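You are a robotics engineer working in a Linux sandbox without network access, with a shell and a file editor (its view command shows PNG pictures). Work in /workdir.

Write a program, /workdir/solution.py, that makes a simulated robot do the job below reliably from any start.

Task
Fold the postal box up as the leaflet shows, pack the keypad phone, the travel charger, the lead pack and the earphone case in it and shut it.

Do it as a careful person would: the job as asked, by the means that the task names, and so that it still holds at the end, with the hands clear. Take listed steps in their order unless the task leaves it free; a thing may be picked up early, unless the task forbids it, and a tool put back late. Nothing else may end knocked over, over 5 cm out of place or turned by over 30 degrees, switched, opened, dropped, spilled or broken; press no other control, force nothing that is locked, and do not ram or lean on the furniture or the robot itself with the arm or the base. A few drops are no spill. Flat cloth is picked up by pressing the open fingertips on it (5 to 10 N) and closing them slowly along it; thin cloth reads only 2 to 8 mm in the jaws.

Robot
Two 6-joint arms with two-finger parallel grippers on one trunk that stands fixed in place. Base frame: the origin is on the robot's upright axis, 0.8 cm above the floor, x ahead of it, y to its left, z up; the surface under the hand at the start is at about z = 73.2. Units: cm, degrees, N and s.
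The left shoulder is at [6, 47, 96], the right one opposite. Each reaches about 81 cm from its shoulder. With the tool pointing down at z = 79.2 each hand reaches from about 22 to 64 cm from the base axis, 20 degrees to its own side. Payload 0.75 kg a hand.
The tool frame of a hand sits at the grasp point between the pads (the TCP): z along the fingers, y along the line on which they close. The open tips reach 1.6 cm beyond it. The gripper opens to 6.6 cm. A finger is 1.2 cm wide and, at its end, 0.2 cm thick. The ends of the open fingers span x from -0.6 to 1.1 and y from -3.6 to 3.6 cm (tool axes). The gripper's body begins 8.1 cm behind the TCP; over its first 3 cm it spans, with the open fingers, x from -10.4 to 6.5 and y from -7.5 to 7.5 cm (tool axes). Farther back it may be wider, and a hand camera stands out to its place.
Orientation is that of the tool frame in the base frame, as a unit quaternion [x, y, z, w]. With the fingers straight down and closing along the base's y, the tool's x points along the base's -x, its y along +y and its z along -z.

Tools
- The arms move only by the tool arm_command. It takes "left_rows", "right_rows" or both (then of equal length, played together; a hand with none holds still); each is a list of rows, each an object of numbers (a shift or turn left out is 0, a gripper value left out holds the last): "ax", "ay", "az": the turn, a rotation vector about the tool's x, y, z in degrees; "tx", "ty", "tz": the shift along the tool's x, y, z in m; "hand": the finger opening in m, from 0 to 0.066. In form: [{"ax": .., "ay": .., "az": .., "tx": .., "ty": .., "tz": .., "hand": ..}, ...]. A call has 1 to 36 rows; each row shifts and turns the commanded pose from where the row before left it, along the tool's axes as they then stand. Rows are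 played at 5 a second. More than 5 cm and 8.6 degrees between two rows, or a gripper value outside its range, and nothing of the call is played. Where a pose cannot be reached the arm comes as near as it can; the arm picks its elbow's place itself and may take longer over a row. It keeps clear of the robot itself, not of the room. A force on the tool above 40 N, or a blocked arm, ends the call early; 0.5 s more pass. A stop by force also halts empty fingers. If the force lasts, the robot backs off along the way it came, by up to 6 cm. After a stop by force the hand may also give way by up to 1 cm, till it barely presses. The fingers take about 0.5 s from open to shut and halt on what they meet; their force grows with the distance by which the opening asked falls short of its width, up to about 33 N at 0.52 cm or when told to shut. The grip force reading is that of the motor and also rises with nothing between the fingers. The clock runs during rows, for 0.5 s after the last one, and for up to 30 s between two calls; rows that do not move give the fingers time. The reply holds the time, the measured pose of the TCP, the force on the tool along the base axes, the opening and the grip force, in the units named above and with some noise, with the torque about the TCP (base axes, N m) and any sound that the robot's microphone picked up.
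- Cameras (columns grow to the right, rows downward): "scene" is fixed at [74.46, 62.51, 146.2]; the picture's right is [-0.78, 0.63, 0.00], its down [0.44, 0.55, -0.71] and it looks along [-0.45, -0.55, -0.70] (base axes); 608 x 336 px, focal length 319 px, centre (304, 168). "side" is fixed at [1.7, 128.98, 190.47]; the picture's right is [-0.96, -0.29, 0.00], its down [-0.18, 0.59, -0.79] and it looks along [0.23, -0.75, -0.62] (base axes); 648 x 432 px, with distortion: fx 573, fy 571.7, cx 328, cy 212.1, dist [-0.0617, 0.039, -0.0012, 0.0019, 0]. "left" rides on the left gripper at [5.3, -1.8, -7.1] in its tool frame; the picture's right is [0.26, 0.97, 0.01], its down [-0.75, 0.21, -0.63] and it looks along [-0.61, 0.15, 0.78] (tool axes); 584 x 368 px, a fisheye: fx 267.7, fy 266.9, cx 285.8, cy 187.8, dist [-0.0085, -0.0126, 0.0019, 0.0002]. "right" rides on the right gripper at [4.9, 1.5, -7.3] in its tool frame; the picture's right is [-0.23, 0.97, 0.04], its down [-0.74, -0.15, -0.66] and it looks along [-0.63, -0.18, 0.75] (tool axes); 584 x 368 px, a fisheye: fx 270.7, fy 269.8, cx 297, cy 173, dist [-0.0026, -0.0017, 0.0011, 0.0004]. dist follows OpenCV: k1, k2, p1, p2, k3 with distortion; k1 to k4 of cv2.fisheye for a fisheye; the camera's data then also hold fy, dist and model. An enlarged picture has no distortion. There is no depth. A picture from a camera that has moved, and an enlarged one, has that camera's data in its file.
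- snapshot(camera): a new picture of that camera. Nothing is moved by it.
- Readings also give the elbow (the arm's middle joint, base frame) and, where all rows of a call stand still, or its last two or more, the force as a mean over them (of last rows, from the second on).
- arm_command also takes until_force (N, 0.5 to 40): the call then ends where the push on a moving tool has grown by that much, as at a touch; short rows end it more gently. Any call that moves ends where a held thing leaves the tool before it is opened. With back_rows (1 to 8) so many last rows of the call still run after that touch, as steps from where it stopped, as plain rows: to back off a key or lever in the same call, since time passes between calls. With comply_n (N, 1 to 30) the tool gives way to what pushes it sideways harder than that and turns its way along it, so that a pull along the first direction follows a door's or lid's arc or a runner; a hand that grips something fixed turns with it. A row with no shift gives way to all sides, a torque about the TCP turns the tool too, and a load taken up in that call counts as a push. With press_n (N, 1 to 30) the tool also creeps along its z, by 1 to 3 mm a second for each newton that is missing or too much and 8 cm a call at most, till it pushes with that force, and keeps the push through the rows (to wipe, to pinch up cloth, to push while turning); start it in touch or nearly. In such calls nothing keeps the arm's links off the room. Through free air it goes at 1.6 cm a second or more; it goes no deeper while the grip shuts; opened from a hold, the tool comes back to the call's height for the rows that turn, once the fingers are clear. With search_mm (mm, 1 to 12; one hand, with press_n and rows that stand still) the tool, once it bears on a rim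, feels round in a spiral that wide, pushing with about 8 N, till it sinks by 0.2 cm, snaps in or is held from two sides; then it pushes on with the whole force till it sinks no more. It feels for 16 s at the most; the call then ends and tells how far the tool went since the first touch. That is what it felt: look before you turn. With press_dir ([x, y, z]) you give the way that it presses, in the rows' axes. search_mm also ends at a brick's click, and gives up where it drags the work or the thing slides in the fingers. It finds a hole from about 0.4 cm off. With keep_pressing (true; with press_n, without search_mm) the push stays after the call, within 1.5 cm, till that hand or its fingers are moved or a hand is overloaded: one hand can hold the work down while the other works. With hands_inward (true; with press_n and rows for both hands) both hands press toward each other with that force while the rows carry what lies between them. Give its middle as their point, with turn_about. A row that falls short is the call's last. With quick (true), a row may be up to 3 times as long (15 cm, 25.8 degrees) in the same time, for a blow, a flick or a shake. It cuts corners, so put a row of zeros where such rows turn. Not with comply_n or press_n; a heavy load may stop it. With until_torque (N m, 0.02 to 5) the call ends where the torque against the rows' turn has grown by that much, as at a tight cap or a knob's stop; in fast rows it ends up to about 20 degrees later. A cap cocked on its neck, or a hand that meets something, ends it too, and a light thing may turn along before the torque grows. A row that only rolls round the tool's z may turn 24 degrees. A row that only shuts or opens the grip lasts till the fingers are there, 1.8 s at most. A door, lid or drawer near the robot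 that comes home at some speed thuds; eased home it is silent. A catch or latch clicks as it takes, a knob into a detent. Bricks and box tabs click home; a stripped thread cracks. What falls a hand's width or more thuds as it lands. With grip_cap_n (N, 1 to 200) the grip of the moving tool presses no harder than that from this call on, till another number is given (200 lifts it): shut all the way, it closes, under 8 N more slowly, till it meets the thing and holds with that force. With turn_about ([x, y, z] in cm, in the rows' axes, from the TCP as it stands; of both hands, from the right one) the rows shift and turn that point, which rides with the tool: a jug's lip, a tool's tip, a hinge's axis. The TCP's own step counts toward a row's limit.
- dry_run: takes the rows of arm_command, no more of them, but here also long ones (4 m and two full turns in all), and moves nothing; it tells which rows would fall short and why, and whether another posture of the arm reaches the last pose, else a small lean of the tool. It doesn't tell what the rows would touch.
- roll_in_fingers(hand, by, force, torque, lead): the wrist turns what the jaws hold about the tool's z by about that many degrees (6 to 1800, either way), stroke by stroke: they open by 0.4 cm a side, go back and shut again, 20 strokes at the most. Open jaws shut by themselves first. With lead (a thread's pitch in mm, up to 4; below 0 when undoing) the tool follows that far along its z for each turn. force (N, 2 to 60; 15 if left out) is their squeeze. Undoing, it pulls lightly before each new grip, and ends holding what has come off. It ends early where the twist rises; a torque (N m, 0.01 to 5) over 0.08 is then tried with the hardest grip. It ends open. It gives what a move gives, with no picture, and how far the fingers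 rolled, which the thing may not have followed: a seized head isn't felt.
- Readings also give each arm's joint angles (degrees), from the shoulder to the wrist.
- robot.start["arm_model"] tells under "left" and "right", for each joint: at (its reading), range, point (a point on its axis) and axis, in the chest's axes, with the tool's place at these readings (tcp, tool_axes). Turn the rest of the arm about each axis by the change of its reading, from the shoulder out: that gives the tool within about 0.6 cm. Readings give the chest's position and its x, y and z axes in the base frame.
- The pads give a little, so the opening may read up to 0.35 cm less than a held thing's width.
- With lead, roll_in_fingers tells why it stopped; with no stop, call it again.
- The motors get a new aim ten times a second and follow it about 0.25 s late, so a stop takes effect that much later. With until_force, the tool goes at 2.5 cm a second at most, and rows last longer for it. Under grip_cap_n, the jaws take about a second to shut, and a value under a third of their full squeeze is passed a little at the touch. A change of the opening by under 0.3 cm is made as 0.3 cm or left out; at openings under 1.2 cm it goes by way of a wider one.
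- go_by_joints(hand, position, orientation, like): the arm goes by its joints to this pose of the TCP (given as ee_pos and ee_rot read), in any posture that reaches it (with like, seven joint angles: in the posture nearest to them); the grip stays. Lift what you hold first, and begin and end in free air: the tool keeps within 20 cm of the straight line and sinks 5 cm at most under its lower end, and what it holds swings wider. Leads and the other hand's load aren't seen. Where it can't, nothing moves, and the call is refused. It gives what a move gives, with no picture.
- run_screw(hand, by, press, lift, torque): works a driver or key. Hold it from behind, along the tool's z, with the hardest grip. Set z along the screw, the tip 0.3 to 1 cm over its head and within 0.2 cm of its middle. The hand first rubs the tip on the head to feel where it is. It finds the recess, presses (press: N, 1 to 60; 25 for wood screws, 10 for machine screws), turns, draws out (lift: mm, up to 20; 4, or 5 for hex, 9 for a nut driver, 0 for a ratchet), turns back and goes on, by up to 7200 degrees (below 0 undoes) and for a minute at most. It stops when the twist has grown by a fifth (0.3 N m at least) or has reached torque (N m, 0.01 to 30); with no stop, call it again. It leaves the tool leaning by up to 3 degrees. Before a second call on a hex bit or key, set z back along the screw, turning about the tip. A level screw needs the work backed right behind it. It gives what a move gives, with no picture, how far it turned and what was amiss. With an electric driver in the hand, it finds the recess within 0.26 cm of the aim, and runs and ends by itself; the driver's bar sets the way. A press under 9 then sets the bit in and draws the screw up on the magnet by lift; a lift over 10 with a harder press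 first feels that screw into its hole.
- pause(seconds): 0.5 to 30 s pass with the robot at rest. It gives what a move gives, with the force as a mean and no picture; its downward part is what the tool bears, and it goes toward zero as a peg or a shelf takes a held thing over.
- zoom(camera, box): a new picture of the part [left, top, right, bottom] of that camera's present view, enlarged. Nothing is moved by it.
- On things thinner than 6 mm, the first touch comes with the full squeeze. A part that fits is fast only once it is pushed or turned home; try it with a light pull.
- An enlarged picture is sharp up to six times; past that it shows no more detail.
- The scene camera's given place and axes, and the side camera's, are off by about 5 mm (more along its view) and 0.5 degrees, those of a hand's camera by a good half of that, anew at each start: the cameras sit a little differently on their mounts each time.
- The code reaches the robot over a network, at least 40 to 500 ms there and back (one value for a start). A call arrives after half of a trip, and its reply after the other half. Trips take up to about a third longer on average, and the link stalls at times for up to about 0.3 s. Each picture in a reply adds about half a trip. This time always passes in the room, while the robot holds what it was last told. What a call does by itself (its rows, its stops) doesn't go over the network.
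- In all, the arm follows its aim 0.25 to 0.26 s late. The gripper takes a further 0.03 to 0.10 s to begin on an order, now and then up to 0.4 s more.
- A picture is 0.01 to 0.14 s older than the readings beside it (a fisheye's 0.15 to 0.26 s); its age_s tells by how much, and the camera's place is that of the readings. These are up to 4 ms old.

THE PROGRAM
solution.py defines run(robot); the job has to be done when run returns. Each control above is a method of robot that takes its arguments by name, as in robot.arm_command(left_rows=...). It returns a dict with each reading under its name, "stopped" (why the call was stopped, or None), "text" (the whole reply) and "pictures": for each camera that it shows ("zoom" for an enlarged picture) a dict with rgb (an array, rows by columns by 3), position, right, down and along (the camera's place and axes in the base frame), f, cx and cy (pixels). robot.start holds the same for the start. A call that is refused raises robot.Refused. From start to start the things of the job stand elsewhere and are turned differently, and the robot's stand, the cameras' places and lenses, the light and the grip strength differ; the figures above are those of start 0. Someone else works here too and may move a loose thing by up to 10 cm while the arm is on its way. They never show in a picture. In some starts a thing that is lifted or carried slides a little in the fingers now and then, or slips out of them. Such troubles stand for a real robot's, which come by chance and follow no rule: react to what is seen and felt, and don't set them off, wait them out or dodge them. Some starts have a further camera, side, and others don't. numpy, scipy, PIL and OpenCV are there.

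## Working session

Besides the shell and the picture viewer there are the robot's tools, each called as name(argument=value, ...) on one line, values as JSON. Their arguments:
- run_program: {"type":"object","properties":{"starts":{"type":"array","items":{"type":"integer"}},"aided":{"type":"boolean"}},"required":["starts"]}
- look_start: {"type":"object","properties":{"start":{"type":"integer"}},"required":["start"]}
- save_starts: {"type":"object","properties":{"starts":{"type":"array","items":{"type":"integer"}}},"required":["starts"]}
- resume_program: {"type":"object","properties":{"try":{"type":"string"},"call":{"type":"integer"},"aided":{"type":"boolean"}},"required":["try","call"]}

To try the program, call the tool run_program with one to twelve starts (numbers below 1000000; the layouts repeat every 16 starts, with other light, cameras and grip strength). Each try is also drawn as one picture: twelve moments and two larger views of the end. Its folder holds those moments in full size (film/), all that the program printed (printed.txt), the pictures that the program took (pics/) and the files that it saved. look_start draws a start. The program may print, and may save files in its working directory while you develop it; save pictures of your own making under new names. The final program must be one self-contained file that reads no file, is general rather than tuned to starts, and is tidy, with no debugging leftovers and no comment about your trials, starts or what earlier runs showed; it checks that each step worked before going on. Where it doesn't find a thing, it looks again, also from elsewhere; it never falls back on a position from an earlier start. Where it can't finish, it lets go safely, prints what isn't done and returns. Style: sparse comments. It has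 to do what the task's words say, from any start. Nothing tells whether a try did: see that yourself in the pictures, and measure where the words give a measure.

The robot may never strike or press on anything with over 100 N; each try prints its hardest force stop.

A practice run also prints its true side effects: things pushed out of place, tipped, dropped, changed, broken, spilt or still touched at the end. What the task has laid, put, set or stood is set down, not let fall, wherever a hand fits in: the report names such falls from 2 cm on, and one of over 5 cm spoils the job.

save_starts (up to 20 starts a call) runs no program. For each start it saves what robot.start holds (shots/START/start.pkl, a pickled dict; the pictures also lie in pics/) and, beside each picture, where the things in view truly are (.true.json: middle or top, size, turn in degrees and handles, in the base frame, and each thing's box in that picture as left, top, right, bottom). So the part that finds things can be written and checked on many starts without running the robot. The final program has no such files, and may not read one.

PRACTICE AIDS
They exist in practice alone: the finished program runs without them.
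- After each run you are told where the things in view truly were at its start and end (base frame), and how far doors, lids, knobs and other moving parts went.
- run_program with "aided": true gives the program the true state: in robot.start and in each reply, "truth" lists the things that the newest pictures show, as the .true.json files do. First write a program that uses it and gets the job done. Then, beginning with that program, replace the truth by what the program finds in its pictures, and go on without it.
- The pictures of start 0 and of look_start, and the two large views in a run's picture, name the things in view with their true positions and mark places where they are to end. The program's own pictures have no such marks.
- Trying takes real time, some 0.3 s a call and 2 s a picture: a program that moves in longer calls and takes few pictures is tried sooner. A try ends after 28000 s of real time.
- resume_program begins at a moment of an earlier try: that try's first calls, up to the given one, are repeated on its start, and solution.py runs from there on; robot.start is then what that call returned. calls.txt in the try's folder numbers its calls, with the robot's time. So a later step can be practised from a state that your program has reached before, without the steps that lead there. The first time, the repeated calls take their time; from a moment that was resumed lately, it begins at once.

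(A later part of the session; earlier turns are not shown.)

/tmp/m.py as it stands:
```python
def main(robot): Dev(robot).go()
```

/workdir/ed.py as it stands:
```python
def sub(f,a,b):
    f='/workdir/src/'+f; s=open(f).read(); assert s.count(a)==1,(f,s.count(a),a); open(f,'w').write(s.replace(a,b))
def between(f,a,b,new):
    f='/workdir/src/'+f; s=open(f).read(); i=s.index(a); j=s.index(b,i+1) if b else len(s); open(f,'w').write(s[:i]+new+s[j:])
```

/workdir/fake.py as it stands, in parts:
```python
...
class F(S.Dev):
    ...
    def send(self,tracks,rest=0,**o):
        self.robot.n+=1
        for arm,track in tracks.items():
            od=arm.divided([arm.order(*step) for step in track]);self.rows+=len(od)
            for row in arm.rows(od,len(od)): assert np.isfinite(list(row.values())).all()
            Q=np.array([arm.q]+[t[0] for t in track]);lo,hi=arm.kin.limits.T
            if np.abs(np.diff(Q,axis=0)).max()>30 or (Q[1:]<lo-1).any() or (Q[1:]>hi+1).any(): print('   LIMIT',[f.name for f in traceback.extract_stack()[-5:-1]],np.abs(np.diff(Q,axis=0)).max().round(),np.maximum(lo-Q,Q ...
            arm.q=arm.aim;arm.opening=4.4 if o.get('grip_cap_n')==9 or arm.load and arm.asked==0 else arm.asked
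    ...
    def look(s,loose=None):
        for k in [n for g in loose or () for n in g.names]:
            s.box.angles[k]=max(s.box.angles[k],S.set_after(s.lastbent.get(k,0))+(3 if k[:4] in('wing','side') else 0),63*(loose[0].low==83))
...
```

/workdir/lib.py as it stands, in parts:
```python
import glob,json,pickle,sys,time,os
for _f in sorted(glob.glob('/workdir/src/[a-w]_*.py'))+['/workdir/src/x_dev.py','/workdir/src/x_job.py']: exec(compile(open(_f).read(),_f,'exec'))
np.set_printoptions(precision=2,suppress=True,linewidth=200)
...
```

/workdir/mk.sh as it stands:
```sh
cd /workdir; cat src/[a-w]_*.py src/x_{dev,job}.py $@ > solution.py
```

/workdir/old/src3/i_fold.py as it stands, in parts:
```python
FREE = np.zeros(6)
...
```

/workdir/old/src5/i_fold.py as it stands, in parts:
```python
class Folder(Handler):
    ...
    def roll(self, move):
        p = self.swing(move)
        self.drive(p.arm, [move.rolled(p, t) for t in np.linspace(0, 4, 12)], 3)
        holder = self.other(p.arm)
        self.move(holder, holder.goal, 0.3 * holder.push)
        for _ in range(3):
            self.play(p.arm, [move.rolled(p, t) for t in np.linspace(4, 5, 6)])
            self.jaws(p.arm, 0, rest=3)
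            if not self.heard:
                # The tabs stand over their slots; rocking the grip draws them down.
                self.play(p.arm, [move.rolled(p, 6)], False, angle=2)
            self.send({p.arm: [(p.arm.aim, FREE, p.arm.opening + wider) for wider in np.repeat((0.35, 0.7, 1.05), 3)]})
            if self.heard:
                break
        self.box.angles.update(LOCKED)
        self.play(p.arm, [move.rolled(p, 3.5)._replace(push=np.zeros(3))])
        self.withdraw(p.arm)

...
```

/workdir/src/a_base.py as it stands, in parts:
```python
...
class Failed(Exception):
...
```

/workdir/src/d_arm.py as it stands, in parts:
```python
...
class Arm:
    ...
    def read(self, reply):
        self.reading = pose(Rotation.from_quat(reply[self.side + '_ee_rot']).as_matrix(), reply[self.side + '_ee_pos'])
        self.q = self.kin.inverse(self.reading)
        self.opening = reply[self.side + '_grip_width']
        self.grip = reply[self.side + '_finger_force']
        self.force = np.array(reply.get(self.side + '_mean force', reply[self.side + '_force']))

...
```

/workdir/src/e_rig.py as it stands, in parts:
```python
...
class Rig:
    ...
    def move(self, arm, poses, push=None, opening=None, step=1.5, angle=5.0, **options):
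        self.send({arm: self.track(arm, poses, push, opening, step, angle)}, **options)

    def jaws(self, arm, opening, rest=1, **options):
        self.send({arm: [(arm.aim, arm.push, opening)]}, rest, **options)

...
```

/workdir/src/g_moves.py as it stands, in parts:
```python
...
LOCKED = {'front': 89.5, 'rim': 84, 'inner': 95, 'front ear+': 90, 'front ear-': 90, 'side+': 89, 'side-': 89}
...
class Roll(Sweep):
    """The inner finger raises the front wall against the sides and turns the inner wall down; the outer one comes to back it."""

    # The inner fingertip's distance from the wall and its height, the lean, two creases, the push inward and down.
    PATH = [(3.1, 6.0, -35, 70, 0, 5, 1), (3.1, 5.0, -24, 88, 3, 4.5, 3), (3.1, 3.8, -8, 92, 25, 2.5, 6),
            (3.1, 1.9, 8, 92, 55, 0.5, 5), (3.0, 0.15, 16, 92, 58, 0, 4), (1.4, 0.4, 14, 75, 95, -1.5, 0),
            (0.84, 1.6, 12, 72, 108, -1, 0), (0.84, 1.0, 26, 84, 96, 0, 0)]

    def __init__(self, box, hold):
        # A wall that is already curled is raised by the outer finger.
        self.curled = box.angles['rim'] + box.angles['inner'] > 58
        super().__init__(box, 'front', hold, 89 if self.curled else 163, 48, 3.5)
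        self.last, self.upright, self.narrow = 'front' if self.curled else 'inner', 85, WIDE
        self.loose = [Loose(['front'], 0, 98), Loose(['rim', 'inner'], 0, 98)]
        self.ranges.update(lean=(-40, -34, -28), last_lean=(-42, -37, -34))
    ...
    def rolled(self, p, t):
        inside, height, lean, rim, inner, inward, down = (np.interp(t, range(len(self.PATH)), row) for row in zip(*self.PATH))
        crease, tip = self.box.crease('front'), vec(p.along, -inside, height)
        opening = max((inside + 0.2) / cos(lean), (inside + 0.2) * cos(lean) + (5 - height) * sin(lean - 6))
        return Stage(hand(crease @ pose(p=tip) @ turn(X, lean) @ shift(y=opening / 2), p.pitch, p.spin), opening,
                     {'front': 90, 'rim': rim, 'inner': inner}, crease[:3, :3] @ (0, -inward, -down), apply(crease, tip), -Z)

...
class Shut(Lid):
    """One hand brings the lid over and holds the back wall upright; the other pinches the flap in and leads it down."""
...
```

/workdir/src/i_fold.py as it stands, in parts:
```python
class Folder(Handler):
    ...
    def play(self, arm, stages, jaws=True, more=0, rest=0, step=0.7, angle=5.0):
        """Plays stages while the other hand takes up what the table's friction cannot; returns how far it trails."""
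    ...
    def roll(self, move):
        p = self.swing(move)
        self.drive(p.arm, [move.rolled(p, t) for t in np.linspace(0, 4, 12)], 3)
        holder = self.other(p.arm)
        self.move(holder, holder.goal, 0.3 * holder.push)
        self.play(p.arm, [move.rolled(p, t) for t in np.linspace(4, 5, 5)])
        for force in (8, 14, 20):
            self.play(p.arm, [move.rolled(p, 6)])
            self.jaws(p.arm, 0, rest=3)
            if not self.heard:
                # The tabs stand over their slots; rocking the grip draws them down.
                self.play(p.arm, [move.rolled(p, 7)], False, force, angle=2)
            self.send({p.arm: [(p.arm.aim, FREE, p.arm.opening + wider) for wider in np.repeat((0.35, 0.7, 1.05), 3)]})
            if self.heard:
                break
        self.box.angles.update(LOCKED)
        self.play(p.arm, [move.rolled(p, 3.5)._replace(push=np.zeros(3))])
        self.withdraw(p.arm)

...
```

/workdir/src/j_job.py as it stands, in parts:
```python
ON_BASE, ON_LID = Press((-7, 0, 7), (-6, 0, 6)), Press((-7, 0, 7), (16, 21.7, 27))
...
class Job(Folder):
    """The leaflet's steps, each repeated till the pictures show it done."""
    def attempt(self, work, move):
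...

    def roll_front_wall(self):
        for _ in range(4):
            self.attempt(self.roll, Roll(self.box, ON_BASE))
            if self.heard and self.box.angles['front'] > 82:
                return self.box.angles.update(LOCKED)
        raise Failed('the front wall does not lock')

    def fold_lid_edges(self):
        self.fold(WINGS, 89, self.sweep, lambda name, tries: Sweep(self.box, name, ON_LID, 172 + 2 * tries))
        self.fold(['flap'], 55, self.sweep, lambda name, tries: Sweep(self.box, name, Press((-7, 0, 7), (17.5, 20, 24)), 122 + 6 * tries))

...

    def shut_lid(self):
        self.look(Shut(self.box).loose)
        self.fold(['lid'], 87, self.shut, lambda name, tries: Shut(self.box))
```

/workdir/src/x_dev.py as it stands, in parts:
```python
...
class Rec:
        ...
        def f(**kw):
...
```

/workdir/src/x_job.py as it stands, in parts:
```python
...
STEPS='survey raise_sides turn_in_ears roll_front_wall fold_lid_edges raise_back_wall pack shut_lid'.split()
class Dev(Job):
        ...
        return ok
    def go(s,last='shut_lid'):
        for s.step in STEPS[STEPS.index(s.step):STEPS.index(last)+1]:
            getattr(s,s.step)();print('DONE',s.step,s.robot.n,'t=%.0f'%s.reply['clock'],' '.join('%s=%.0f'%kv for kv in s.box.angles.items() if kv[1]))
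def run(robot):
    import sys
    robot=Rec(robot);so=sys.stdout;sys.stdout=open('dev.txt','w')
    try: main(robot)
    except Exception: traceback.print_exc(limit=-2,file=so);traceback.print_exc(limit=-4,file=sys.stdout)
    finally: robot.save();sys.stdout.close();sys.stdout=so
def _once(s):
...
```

```bash
cd /workdir && cat > /tmp/e1.py <<'EOF'
exec(open('/workdir/ed.py').read())
sub('g_moves.py','''(1.4, 0.4, 14, 75, 95, -1.5, 0),
            (0.84, 1.6, 12, 72, 108, -1, 0), (0.84, 1.0, 26, 84, 96, 0, 0)]''','''(0.84, 0.6, 14, 72, 108, -1.5, 0),
            (0.84, 1.6, 12, 72, 108, 0, 0), (0.84, 1.1, 26, 84, 96, 0, 0)]''')
between('i_fold.py','''        self.play(p.arm, [move.rolled(p, t) for t in np.linspace(4, 5, 5)])''','''        self.box.angles.update(LOCKED)''','''        self.play(p.arm, [move.rolled(p, t) for t in np.linspace(4, 5, 6)])
        for force in (0, 10, 14, 18, 20):
            self.jaws(p.arm, 0, rest=3)
            if force and not self.heard:
                # The tabs stand over their slots; rocking the grip draws them down.
                self.play(p.arm, [move.rolled(p, 7)], False, force, angle=2)
            self.send({p.arm: [(p.arm.aim, FREE, p.arm.opening + wider) for wider in np.repeat((0.35, 0.7, 1.05), 3)]})
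            if self.heard:
                break
            self.play(p.arm, [move.rolled(p, 6)], False)
''')
EOF
python3 /tmp/e1.py; cat src/h_watch.py src/f_sight.py src/c_item.py
```

```text
class Watcher(Planner):
    """Finds the box in the pictures and keeps track of it."""

    JITTER = np.repeat((0.04, 0.0008), 3)

    def __init__(self, robot):
        super().__init__(robot)
        self.stands = [Stand(robot.start, name) for name in robot.start['pictures'] if name not in SIDES]

    def snap(self, camera):
        return Sight(self.robot.snapshot(camera=camera.side)['pictures'][camera.side], camera, self.arms)

    def enlarge(self, stand, pts):
        view = stand.view
        px = view.pixels(pts, stand.camera_pose(None, stand.errors))
        low = np.clip(px.min(0) - 10, 0, (view.w - 60, view.h - 40))
        high = np.clip(px.max(0) + 10, low + (60, 40), (view.w, view.h))
        reply = self.robot.zoom(camera=stand.side, box=[int(v) for v in (*low, *high)])
        return Sight(reply['pictures']['zoom'], stand, self.arms)

    def matches(self, sights, reach, *more):
        others = [PLATFORM] + self.fixtures + self.things()
        return [match for match in (sight.edges(self.box, others, reach, *more) for sight in sights) if match]

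    def guesses(self, sights, far, yaws):
        """For each range of turns, the place where the box covers the most card."""
        start, pts = self.box.place, carried(stacked(self.box.panels())[FACES.panel], FACES.point)
        masks, middle = [sight.softened(sight.card, 0.6, start[:3, 3]) for sight in sights], shift(*pts.mean(0)[:2])

        def place(p):
            return shift(p.dx, p.dy) @ start @ middle @ turn(Z, p.yaw) @ inv(middle)

        def cost(p):
            return -100 * sum(sample(mask, sight.pixels(apply(place(p), pts))).mean(1) for sight, mask in zip(sights, masks))

        return [place(self.search(cost, dict(dx=(-far, 0, far), dy=(-far, 0, far), yaw=yaw), 18, 30)) for yaw in yaws]

    def fit(self, sights, spreads, reaches, chosen=slice(None)):
        """Adjusts the box's place, creases and cameras, each within its spread, till the edges lie on those seen."""
        box = self.box
        spreads = {**spreads, **dict.fromkeys(sights, self.JITTER)}
        state = {'place': np.r_[box.place[:3, 3], heading(box.place)], **box.angles, **dict.fromkeys(sights, np.zeros(6)),
                 **{camera: camera.errors for camera in self.arms + self.stands}}
        ends = np.cumsum([np.size(spread) for spread in spreads.values()])
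        slots = {key: np.arange(end - np.size(spread), end).reshape(np.shape(spread)) for (key, spread), end in zip(spreads.items(), ends)}
        x = np.zeros(ends[-1])
        for camera in set(self.arms + self.stands) & set(spreads):
            x[slots[camera]], state[camera] = camera.errors / spreads[camera], 0

        def value(key, x):
            return state[key] + x[..., slots[key]] * spreads[key] if key in slots else state[key]

        def place(x):
            return pose(rot(Z, value('place', x)[..., 3]), value('place', x)[..., :3])

        def misses(match, x):
            sight = match.sight
            eye = sight.camera.camera_pose(sight.q, value(sight.camera, x)) @ twist(value(sight, x))
            frames = (inv(eye) @ place(x))[..., None, :, :] @ stacked(panel_poses({name: value(name, x) for name in PANELS}))
            return (carried(frames[:, match.panel], match.point) * match.plane).sum(-1) * match.found / match.blur

        for reach in reaches:
            parts = []
            for match in self.matches(sights, reach, None, chosen):
                used = np.hstack([slots[key] for key in ('place', *PANELS, match.sight, match.sight.camera) if key in slots])
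                miss = misses(match, np.vstack([x, x + 0.002 * np.eye(len(x))[used]]))
                parts.append((used, x[used], miss[0], (miss[1:] - miss[0]) / 0.002))
            for loose in (4, 2, 1, 1):
                known, pull = np.eye(len(x)), x.copy()
                for used, then, miss, slope in parts:
                    miss = miss + (x[used] - then) @ slope
                    weighted = slope * 0.3 / (1 + (miss / loose / 2) ** 2) ** 2
                    known[np.ix_(used, used)] += weighted @ slope.T
                    pull[used] += weighted @ miss
                x = x - np.linalg.solve(known, pull)
            box.place = place(x)
            box.angles = {name: float(value(name, x)) for name in PANELS}
            for sight in sights:
                sight.camera.errors = value(sight.camera, x)
                sight.T = sight.camera.camera_pose(sight.q, sight.camera.errors) @ twist(value(sight, x))
        doubt = np.sqrt(np.diag(np.linalg.inv(known)))
        return {key: doubt[slot] * spreads[key] for key, slot in slots.items()}

    def agreement(self, sights, chosen=slice(None)):
        return np.concatenate([np.zeros(10)] + [match.found for match in self.matches(sights, 0.25, None, chosen)]).mean()

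    def follow(self, sights, chosen):
        """Finds the box's place by the chosen edges, also where it has been moved."""
        def attempt(place):
            self.box.place = place
            self.fit(sights, {'place': np.array([2, 2, 0.001, 5])}, (1.6, 1.6, 1, 0.6, 0.4), chosen)
            return self.agreement(sights, chosen), self.box.place

        tried = [attempt(self.box.place)]
        if tried[0][0] < 0.55:
            tried += [attempt(place) for place in self.guesses(sights, 12, [(yaw - 12, yaw, yaw + 12) for yaw in (-24, 0, 24)])]
        self.box.place = max(tried, key=lambda entry: entry[0] + 0.08 * (entry is tried[0]))[1]

    def scan(self, sights, loose):
        """Tries the loose creases through their ranges."""
        def bent(angles):
            return {name: angle for group, angle in zip(loose, angles) for name in group.names}

        def merit(angles, reach):
            return sum((match.found - match.due).sum() for match in self.matches(sights, reach, bent(angles)))

        reach = 0.9 if 'lid' in loose[-1].names else 0.4
        rough = sorted(product(*(np.arange(group.low, group.high + 1, 7.0) for group in loose)), key=lambda angles: -merit(angles, reach))
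        fine = [np.add(near, step) for near in rough[:4] for step in product((-2.3, 0, 2.3), repeat=len(loose))]
        self.box.angles.update(bent(max(fine, key=lambda angles: merit(angles, 0.3))))

    def measure(self, sights, loose):
        """Brings the box up to date; tells whether the loose panels were seen well."""
        names = {name for group in loose for name in group.names}
        moved = np.array([bool(lineage(name) & names) for name in PANELS])[EDGES.panel]
        self.follow(sights, ~moved)
        if loose:
            self.scan(sights, loose)
        spreads = {name: 8.0 if name in names else 3.0 for name, angle in self.box.angles.items() if name in names or angle}
        before = self.box.angles
        doubt = self.fit(sights, {'place': np.array([1, 1, 0.001, 3]), **spreads}, (0.5, 0.35, 0.25))
        self.box.angles.update({name: before[name] for name in spreads if name not in names})
        return self.agreement(sights) > 0.55 and (not loose or doubt[loose[0].names[0]] < 2.5 and self.agreement(sights, moved) > 0.5)


CARD_TINT = np.array([1.19, 1.0, 0.7])


class Stand:
    """A camera that is fixed in the room."""

    SPREAD = np.array([0.5, 0.5, 1.0, 0.009, 0.009, 0.009])

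    def __init__(self, start, side):
        self.side, self.view = side, View(start['pictures'][side])
        self.errors, self.gains = np.zeros(6), np.ones(3)

    def camera_pose(self, q, errors):
        return self.view.T @ twist(errors)


class Sight(View):
    """A picture, with where the arms were in it."""

    def __init__(self, pic, camera, arms, opening=None):
        super().__init__(pic)
        self.camera, self.q = camera, None
        self.open = np.zeros((self.h, self.w), np.float32)
        self.open[3:-3, 3:-3] = 1
        balls = [np.c_[arm.balls(arm.q, arm.opening)][-13 * (arm is camera):] for arm in arms]
        self.balls = np.vstack(balls) + (0, 0, 0, 0.6)
        if camera in arms:
            self.q = camera.kin.inverse(self.T @ inv(camera.camera))
            cv2.circle(self.open, (self.w // 2, self.h // 2), int(0.485 * self.w) + 100, 0, 200)
            for finger in fingers(opening or camera.opening):
                outline = cv2.convexHull(np.int32(self.pixels(finger, camera.camera @ twist(camera.errors[12:]))))
                cv2.fillConvexPoly(self.open, outline, 0)
                cv2.polylines(self.open, [outline], True, 0, 24)
        self.develop()

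    def develop(self):
        self.T = self.camera.camera_pose(self.q, self.camera.errors)
        self.colour = cv2.GaussianBlur(np.float32(self.rgb * self.camera.gains), (0, 0), 0.7)
        red, green, blue = cv2.split(cv2.GaussianBlur(self.colour, (0, 0), 1.0))
        self.card = np.clip(20 * (red - blue) / (red + green + blue + 30) - 1.1, 0, 1) * (red < 1.7 * green) * (red > green)
        self.tone = self.colour[..., 0] - 0.5 * self.colour[..., 2]
        self.pale = np.float32(self.colour.min(2) > min(20 + 1.7 * np.percentile(green[self.open > 0], 15), 150)) * (1 - self.card)

    def softened(self, mask, size, at):
        return cv2.GaussianBlur(mask * self.open, (0, 0), size * self.f[0] / norm(self.T[:3, 3] - at))

    def sees(self, pts, solids):
        eye = self.T[:3, 3]
        rays, far = unit(pts - eye), norm(pts - eye)
        centres = self.balls[:, :3] - eye
        along = np.clip(rays @ centres.T, 0, far[:, None])
        behind_arm = (norm(centres) ** 2 - along * (2 * rays @ centres.T - along) < self.balls[:, 3] ** 2).any(1)
        return (sample(self.open, self.pixels(pts)) > 0.99) & ~behind_arm & ~blocked(solids, eye, rays, far - 0.45)

    def edges(self, box, others, reach, bent=None, chosen=slice(None)):
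        """Seeks the card's outline and its dark cut edges within reach of where they should be."""
        index = np.arange(len(EDGES.panel))[chosen]
        frames, eye = (box.place @ stacked(box.panels(bent)))[EDGES.panel[index]], self.T[:3, 3]
        pts, normal, fluted = carried(frames, EDGES.point[index]), frames[:, :3, 2], EDGES.fluted[index]
        way = carried(frames, EDGES.point[index] + EDGES.way[index]) - pts
        ray, out = unit(pts - eye), np.cross(way, normal)
        across = unit(np.cross(way, ray))
        face, band = -(ray * normal).sum(1), -(ray * out).sum(1)
        across *= np.where((across * out).sum(1) < 0, -1, 1)[:, None]
        lift = HALF * np.sign(face) * np.where(band < 0, 1, fluted - 1.0)
        scale, slabs = self.f[0] / norm(pts - eye), box.solids(bent, box.place)
        beyond = pts + across * np.maximum(0.45, 3.5 / scale)[:, None]
        outline = ~blocked(slabs, eye, unit(beyond - eye), 999)
        width = 2 * HALF * abs((across * normal).sum(1)) * scale * (band > 0)
        raised = EDGES.cut[index] & (pts[:, 2] > box.place[2, 3] + 1.2)
        due = (outline | raised | fluted & (width > 0.8)) & self.sees(pts + normal * HALF * np.sign(face)[:, None], slabs + others)
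        if not due.any():
            return None
        index, lift, pts, normal, way, across, scale, outline, width = (
            a[due] for a in (index, lift, pts, normal, way, across, scale, outline, width))
        pts = pts + normal * lift[:, None]
        px = self.pixels(pts)
        tangent, outward = self.pixels(pts + 0.2 * way) - px, unit(self.pixels(pts + 0.1 * across) - px)[:, None]
        steps = np.linspace(-1, 1, 31)
        span = np.maximum(reach * scale, 2.5)[:, None, None] * outward
        line, side = px[:, None] + span * steps[:, None], (1.5 + width / 2)[:, None, None] * outward
        inner, middle, outer = (sum(sample(self.tone, line + k * side + t * tangent[:, None]) for t in (-1, 0, 1)) for k in (-1, 0, 1))
        within, without = (sample(self.card, line + k * (side + 2 * outward)) for k in (-1, 1))
        strength = np.where(outline[:, None], abs(inner - outer), 1.3 * (abs(inner - middle) + abs(outer - middle))) / (inner.max(1)[:, None] + 30)
        rows, peaks = np.arange(len(px)), (strength >= np.roll(strength, 1, 1)) & (strength > np.roll(strength, -1, 1))
        merit = strength * peaks * within * np.where(outline[:, None], 1 - 0.7 * without, without) * (1 - 0.5 * steps ** 2)
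        best = merit[:, 1:-1].argmax(1) + 1
        before, top, after = (strength[rows, best + k] for k in (-1, 0, 1))
        step = steps[best] + np.clip((after - before) / np.maximum(2 * top - before - after, 1e-6), -1, 1) / 30
        spot = px + span[:, 0] * step[:, None]
        plane = unit(np.cross(self.rays(spot, np.eye(4)), self.rays(spot + unit(tangent), np.eye(4))))
        return SimpleNamespace(sight=self, panel=EDGES.panel[index], point=EDGES.point[index] + lift[:, None] * Z, plane=plane,
                               found=merit[rows, best] > 0.14, due=np.where(outline, 0.5, 0.3), blur=np.hypot(0.6 / scale, 0.03 + reach / 8), px=px, spot=spot)

    def spot(self, name, on_edge, level, top, solids):
        """Whole patches of a thing's colour and size, each with a weight."""
        size, marks = np.take(ITEMS[name][0], (0, 2, 1) if on_edge else (0, 1, 2)), ITEMS[name][1]
        eye, found = self.T[:3, 3], []
        px = np.argwhere(marks(*cv2.split(self.colour), self.pale) & (self.open > 0))[:, ::-1]
        pts = self.on_plane(np.vstack([px, (0, 0)]), level)
        for hull in clumps(pts[outside_by(top, pts) < 1, :2], 0.5):
            raised = np.float32(hull + (eye[:2] - hull) * 0.85 * size[2] / (eye[2] - level))
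            area, foot = cv2.intersectConvexConvex(hull, raised) if len(hull) > 3 else (0, None)
            if area > 0.5 * size[0] * size[1]:
                place, length, width = enclosing(foot, level)
                misfit = max(abs(length / size[0] - 1), abs(width / size[1] - 1))
                around = vec(*(hull + 0.3 * unit(hull - hull.mean(0))).T, level + 0.8)
                if misfit < 0.27 + 0.2 * on_edge and area > 0.7 * length * width and self.sees(around, solids).mean() > 0.87:
                    weight = self.f[0] * (eye[2] - level) ** 4 / norm(eye - place[:3, 3]) ** 5 / max(misfit, 0.15)
                    found.append((weight, Item(name, place, (length, width, size[2]))))
        return found


# Rough length, width and height, and the colour that marks each thing.
ITEMS = {
    'keypad phone': ((11.2, 4.85, 1.65), lambda r, g, b, pale: r > 1.12 * g + np.maximum(g - b, 0) + 6),
    'lead pack': ((9.5, 4.5, 2.0), lambda r, g, b, pale: g > 1.1 * np.maximum(r, b) + 5),
    'earphone case': ((5.65, 5.05, 2.05), lambda r, g, b, pale: (b > 1.65 * r + 6) & (b > 1.3 * g)),
    'travel charger': ((5.8, 3.65, 2.1), lambda r, g, b, pale: (pale > 0.5) & (g < 0.58 * (r + b))),
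}


class Item:
    """A thing to be packed; its place is the middle of its underside, with x along it."""

    def __init__(self, name, place, size):
        self.name, self.place, self.size = name, place, np.array(size)
        self.on_edge = size[2] > 3

    def outline(self, margin=0.0):
        long, wide = self.size[:2] / 2 + margin
        return rectangle(-long, long, -wide, wide)

    def corners(self, margin):
        return apply(self.place, vec(*self.outline(margin).T, self.size[2]))

    @property
    def solid(self):
        return prism(self.outline(), -5, self.size[2]) @ inv(self.place)
```

```bash
cd /workdir && cat > /tmp/e1.py <<'EOF'
exec(open('/workdir/ed.py').read())
between('j_job.py','    def roll_front_wall','    def fold_lid_edges','''    def repeat(self, done, work, plan, trouble):
        for _ in range(3):
            if not done():
                self.attempt(work, plan())
        if not done():
            raise Failed(trouble)

    def roll_front_wall(self):
        self.repeat(lambda: self.heard and self.box.angles['front'] > 82, self.roll, lambda: Roll(self.box, ON_BASE),
                    'the front wall does not lock')
        self.box.angles.update(LOCKED)

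''')
between('j_job.py','    def shut_lid',None,'''    def shut_lid(self):
        self.look(Shut(self.box).loose)
        self.repeat(lambda: self.box.angles['back'] + self.box.angles['lid'] > 173, self.shut, lambda: Shut(self.box),
                    'the lid does not stay shut')

    def clear_hands(self):
        for retreat in (self.withdraw, self.park):
            for arm in self.arms:
                with suppress(Failed, self.robot.Refused):
                    retreat(arm)


def run(robot):
    job = Job(robot)
    steps = [job.survey, job.raise_sides, job.turn_in_ears, job.roll_front_wall, job.fold_lid_edges, job.raise_back_wall,
             job.pack, job.shut_lid]
    for _ in range(4):
        try:
            while steps:
                steps[0]()
                steps.pop(0)
            return
        except (Failed, robot.Refused) as trouble:
            print(trouble)
        finally:
            job.clear_hands()
    print('not done:', ', '.join(step.__name__.replace('_', ' ') for step in steps))
''')
EOF
python3 /tmp/e1.py; bash mk.sh /tmp/m.py; (timeout 500 python3 fake.py 5 > /tmp/f5.txt 2>&1 &  timeout 500 python3 fake.py 9 > /tmp/f9.txt 2>&1; wait); tail -8 /tmp/f5.txt /tmp/f9.txt 2>/dev/null || (tail -n 8 /tmp/f5.txt /tmp/f9.txt | cut -c1-200)
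```

```text
==> /tmp/f5.txt <==
 place [43.9  6.8] 180.0 -> [42.2  0.5] -173.0 fault 0.0
 plan along=-0.0 pitch=1.5 spin=0.0 flip=0.0 fault=0.0 score=0.0 right
 transfer 379 travel charger [ 37.9 -43.5] -> [36.6  3.1] along=-0.0 pitch=1.5 spin=0.0 flip=0.0 fault=0.0 score=0.0 right
DONE pack 393 t=0 front=90 rim=84 inner=95 back=45 lid=9 flap=64 side+=89 front ear+=90 back ear+=98 wing+=97 side-=89 front ear-=90 back ear-=98 wing-=97
CK 393 Shut back 152 t=0
 plan along=0.0 pitch=-0.0 lean=-62.0 spin=180.0 hpitch=-0.1 hspin=180.0 fault=0.0 score=0.0 right
DONE shut_lid 424 t=0 front=90 rim=84 inner=95 back=88 lid=92 flap=88 side+=89 front ear+=90 back ear+=98 wing+=97 side-=89 front ear-=90 back ear-=98 wing-=97
END 5 shut_lid cpu 142 calls 424 rows 3628

==> /tmp/f9.txt <==
 place [42.1  5.3] -172.0 -> [41.3  1.5] -169.0 fault 0.0
 plan along=0.0 pitch=1.1 spin=0.0 flip=0.0 fault=0.0 score=0.0 right
 transfer 371 travel charger [ 55.5 -36.1] -> [35.6  3.7] along=0.0 pitch=1.1 spin=0.0 flip=0.0 fault=0.0 score=0.0 right
DONE pack 385 t=0 front=90 rim=84 inner=95 back=45 lid=9 flap=64 side+=89 front ear+=90 back ear+=98 wing+=97 side-=89 front ear-=90 back ear-=98 wing-=97
CK 385 Shut back 152 t=0
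 plan along=0.0 pitch=-0.0 lean=-62.0 spin=180.0 hpitch=0.0 hspin=180.0 fault=0.0 score=0.0 right
DONE shut_lid 415 t=0 front=90 rim=84 inner=95 back=88 lid=92 flap=88 side+=89 front ear+=90 back ear+=98 wing+=97 side-=89 front ear-=90 back ear-=98 wing-=97
END 9 shut_lid cpu 145 calls 415 rows 3594
```

```bash
cd /workdir && cat > /tmp/e1.py <<'EOF'
exec(open('/workdir/ed.py').read())
between('x_job.py',"    def go(s,last='shut_lid')","def run(robot)",'''    def go(s,last='shut_lid'):
        for k in STEPS[STEPS.index(s.step):STEPS.index(last)+1]: getattr(s,k)()
def _wrap(k,f):
    def g(s):
        s.step=k;f(s);print('DONE',k,s.robot.n,'t=%.0f'%s.reply['clock'],flush=True)
    g.__name__=k;return g
for _k in STEPS: setattr(Dev,_k,_wrap(_k,getattr(Dev,_k)))
_run=run
''')
EOF
python3 /tmp/e1.py; cat > /tmp/m.py <<'EOF'
def main(robot):
    global Job
    Job=Dev;_run(robot)
EOF
bash mk.sh /tmp/m.py; python3 -c "import solution"
```

```text
(no output)
```

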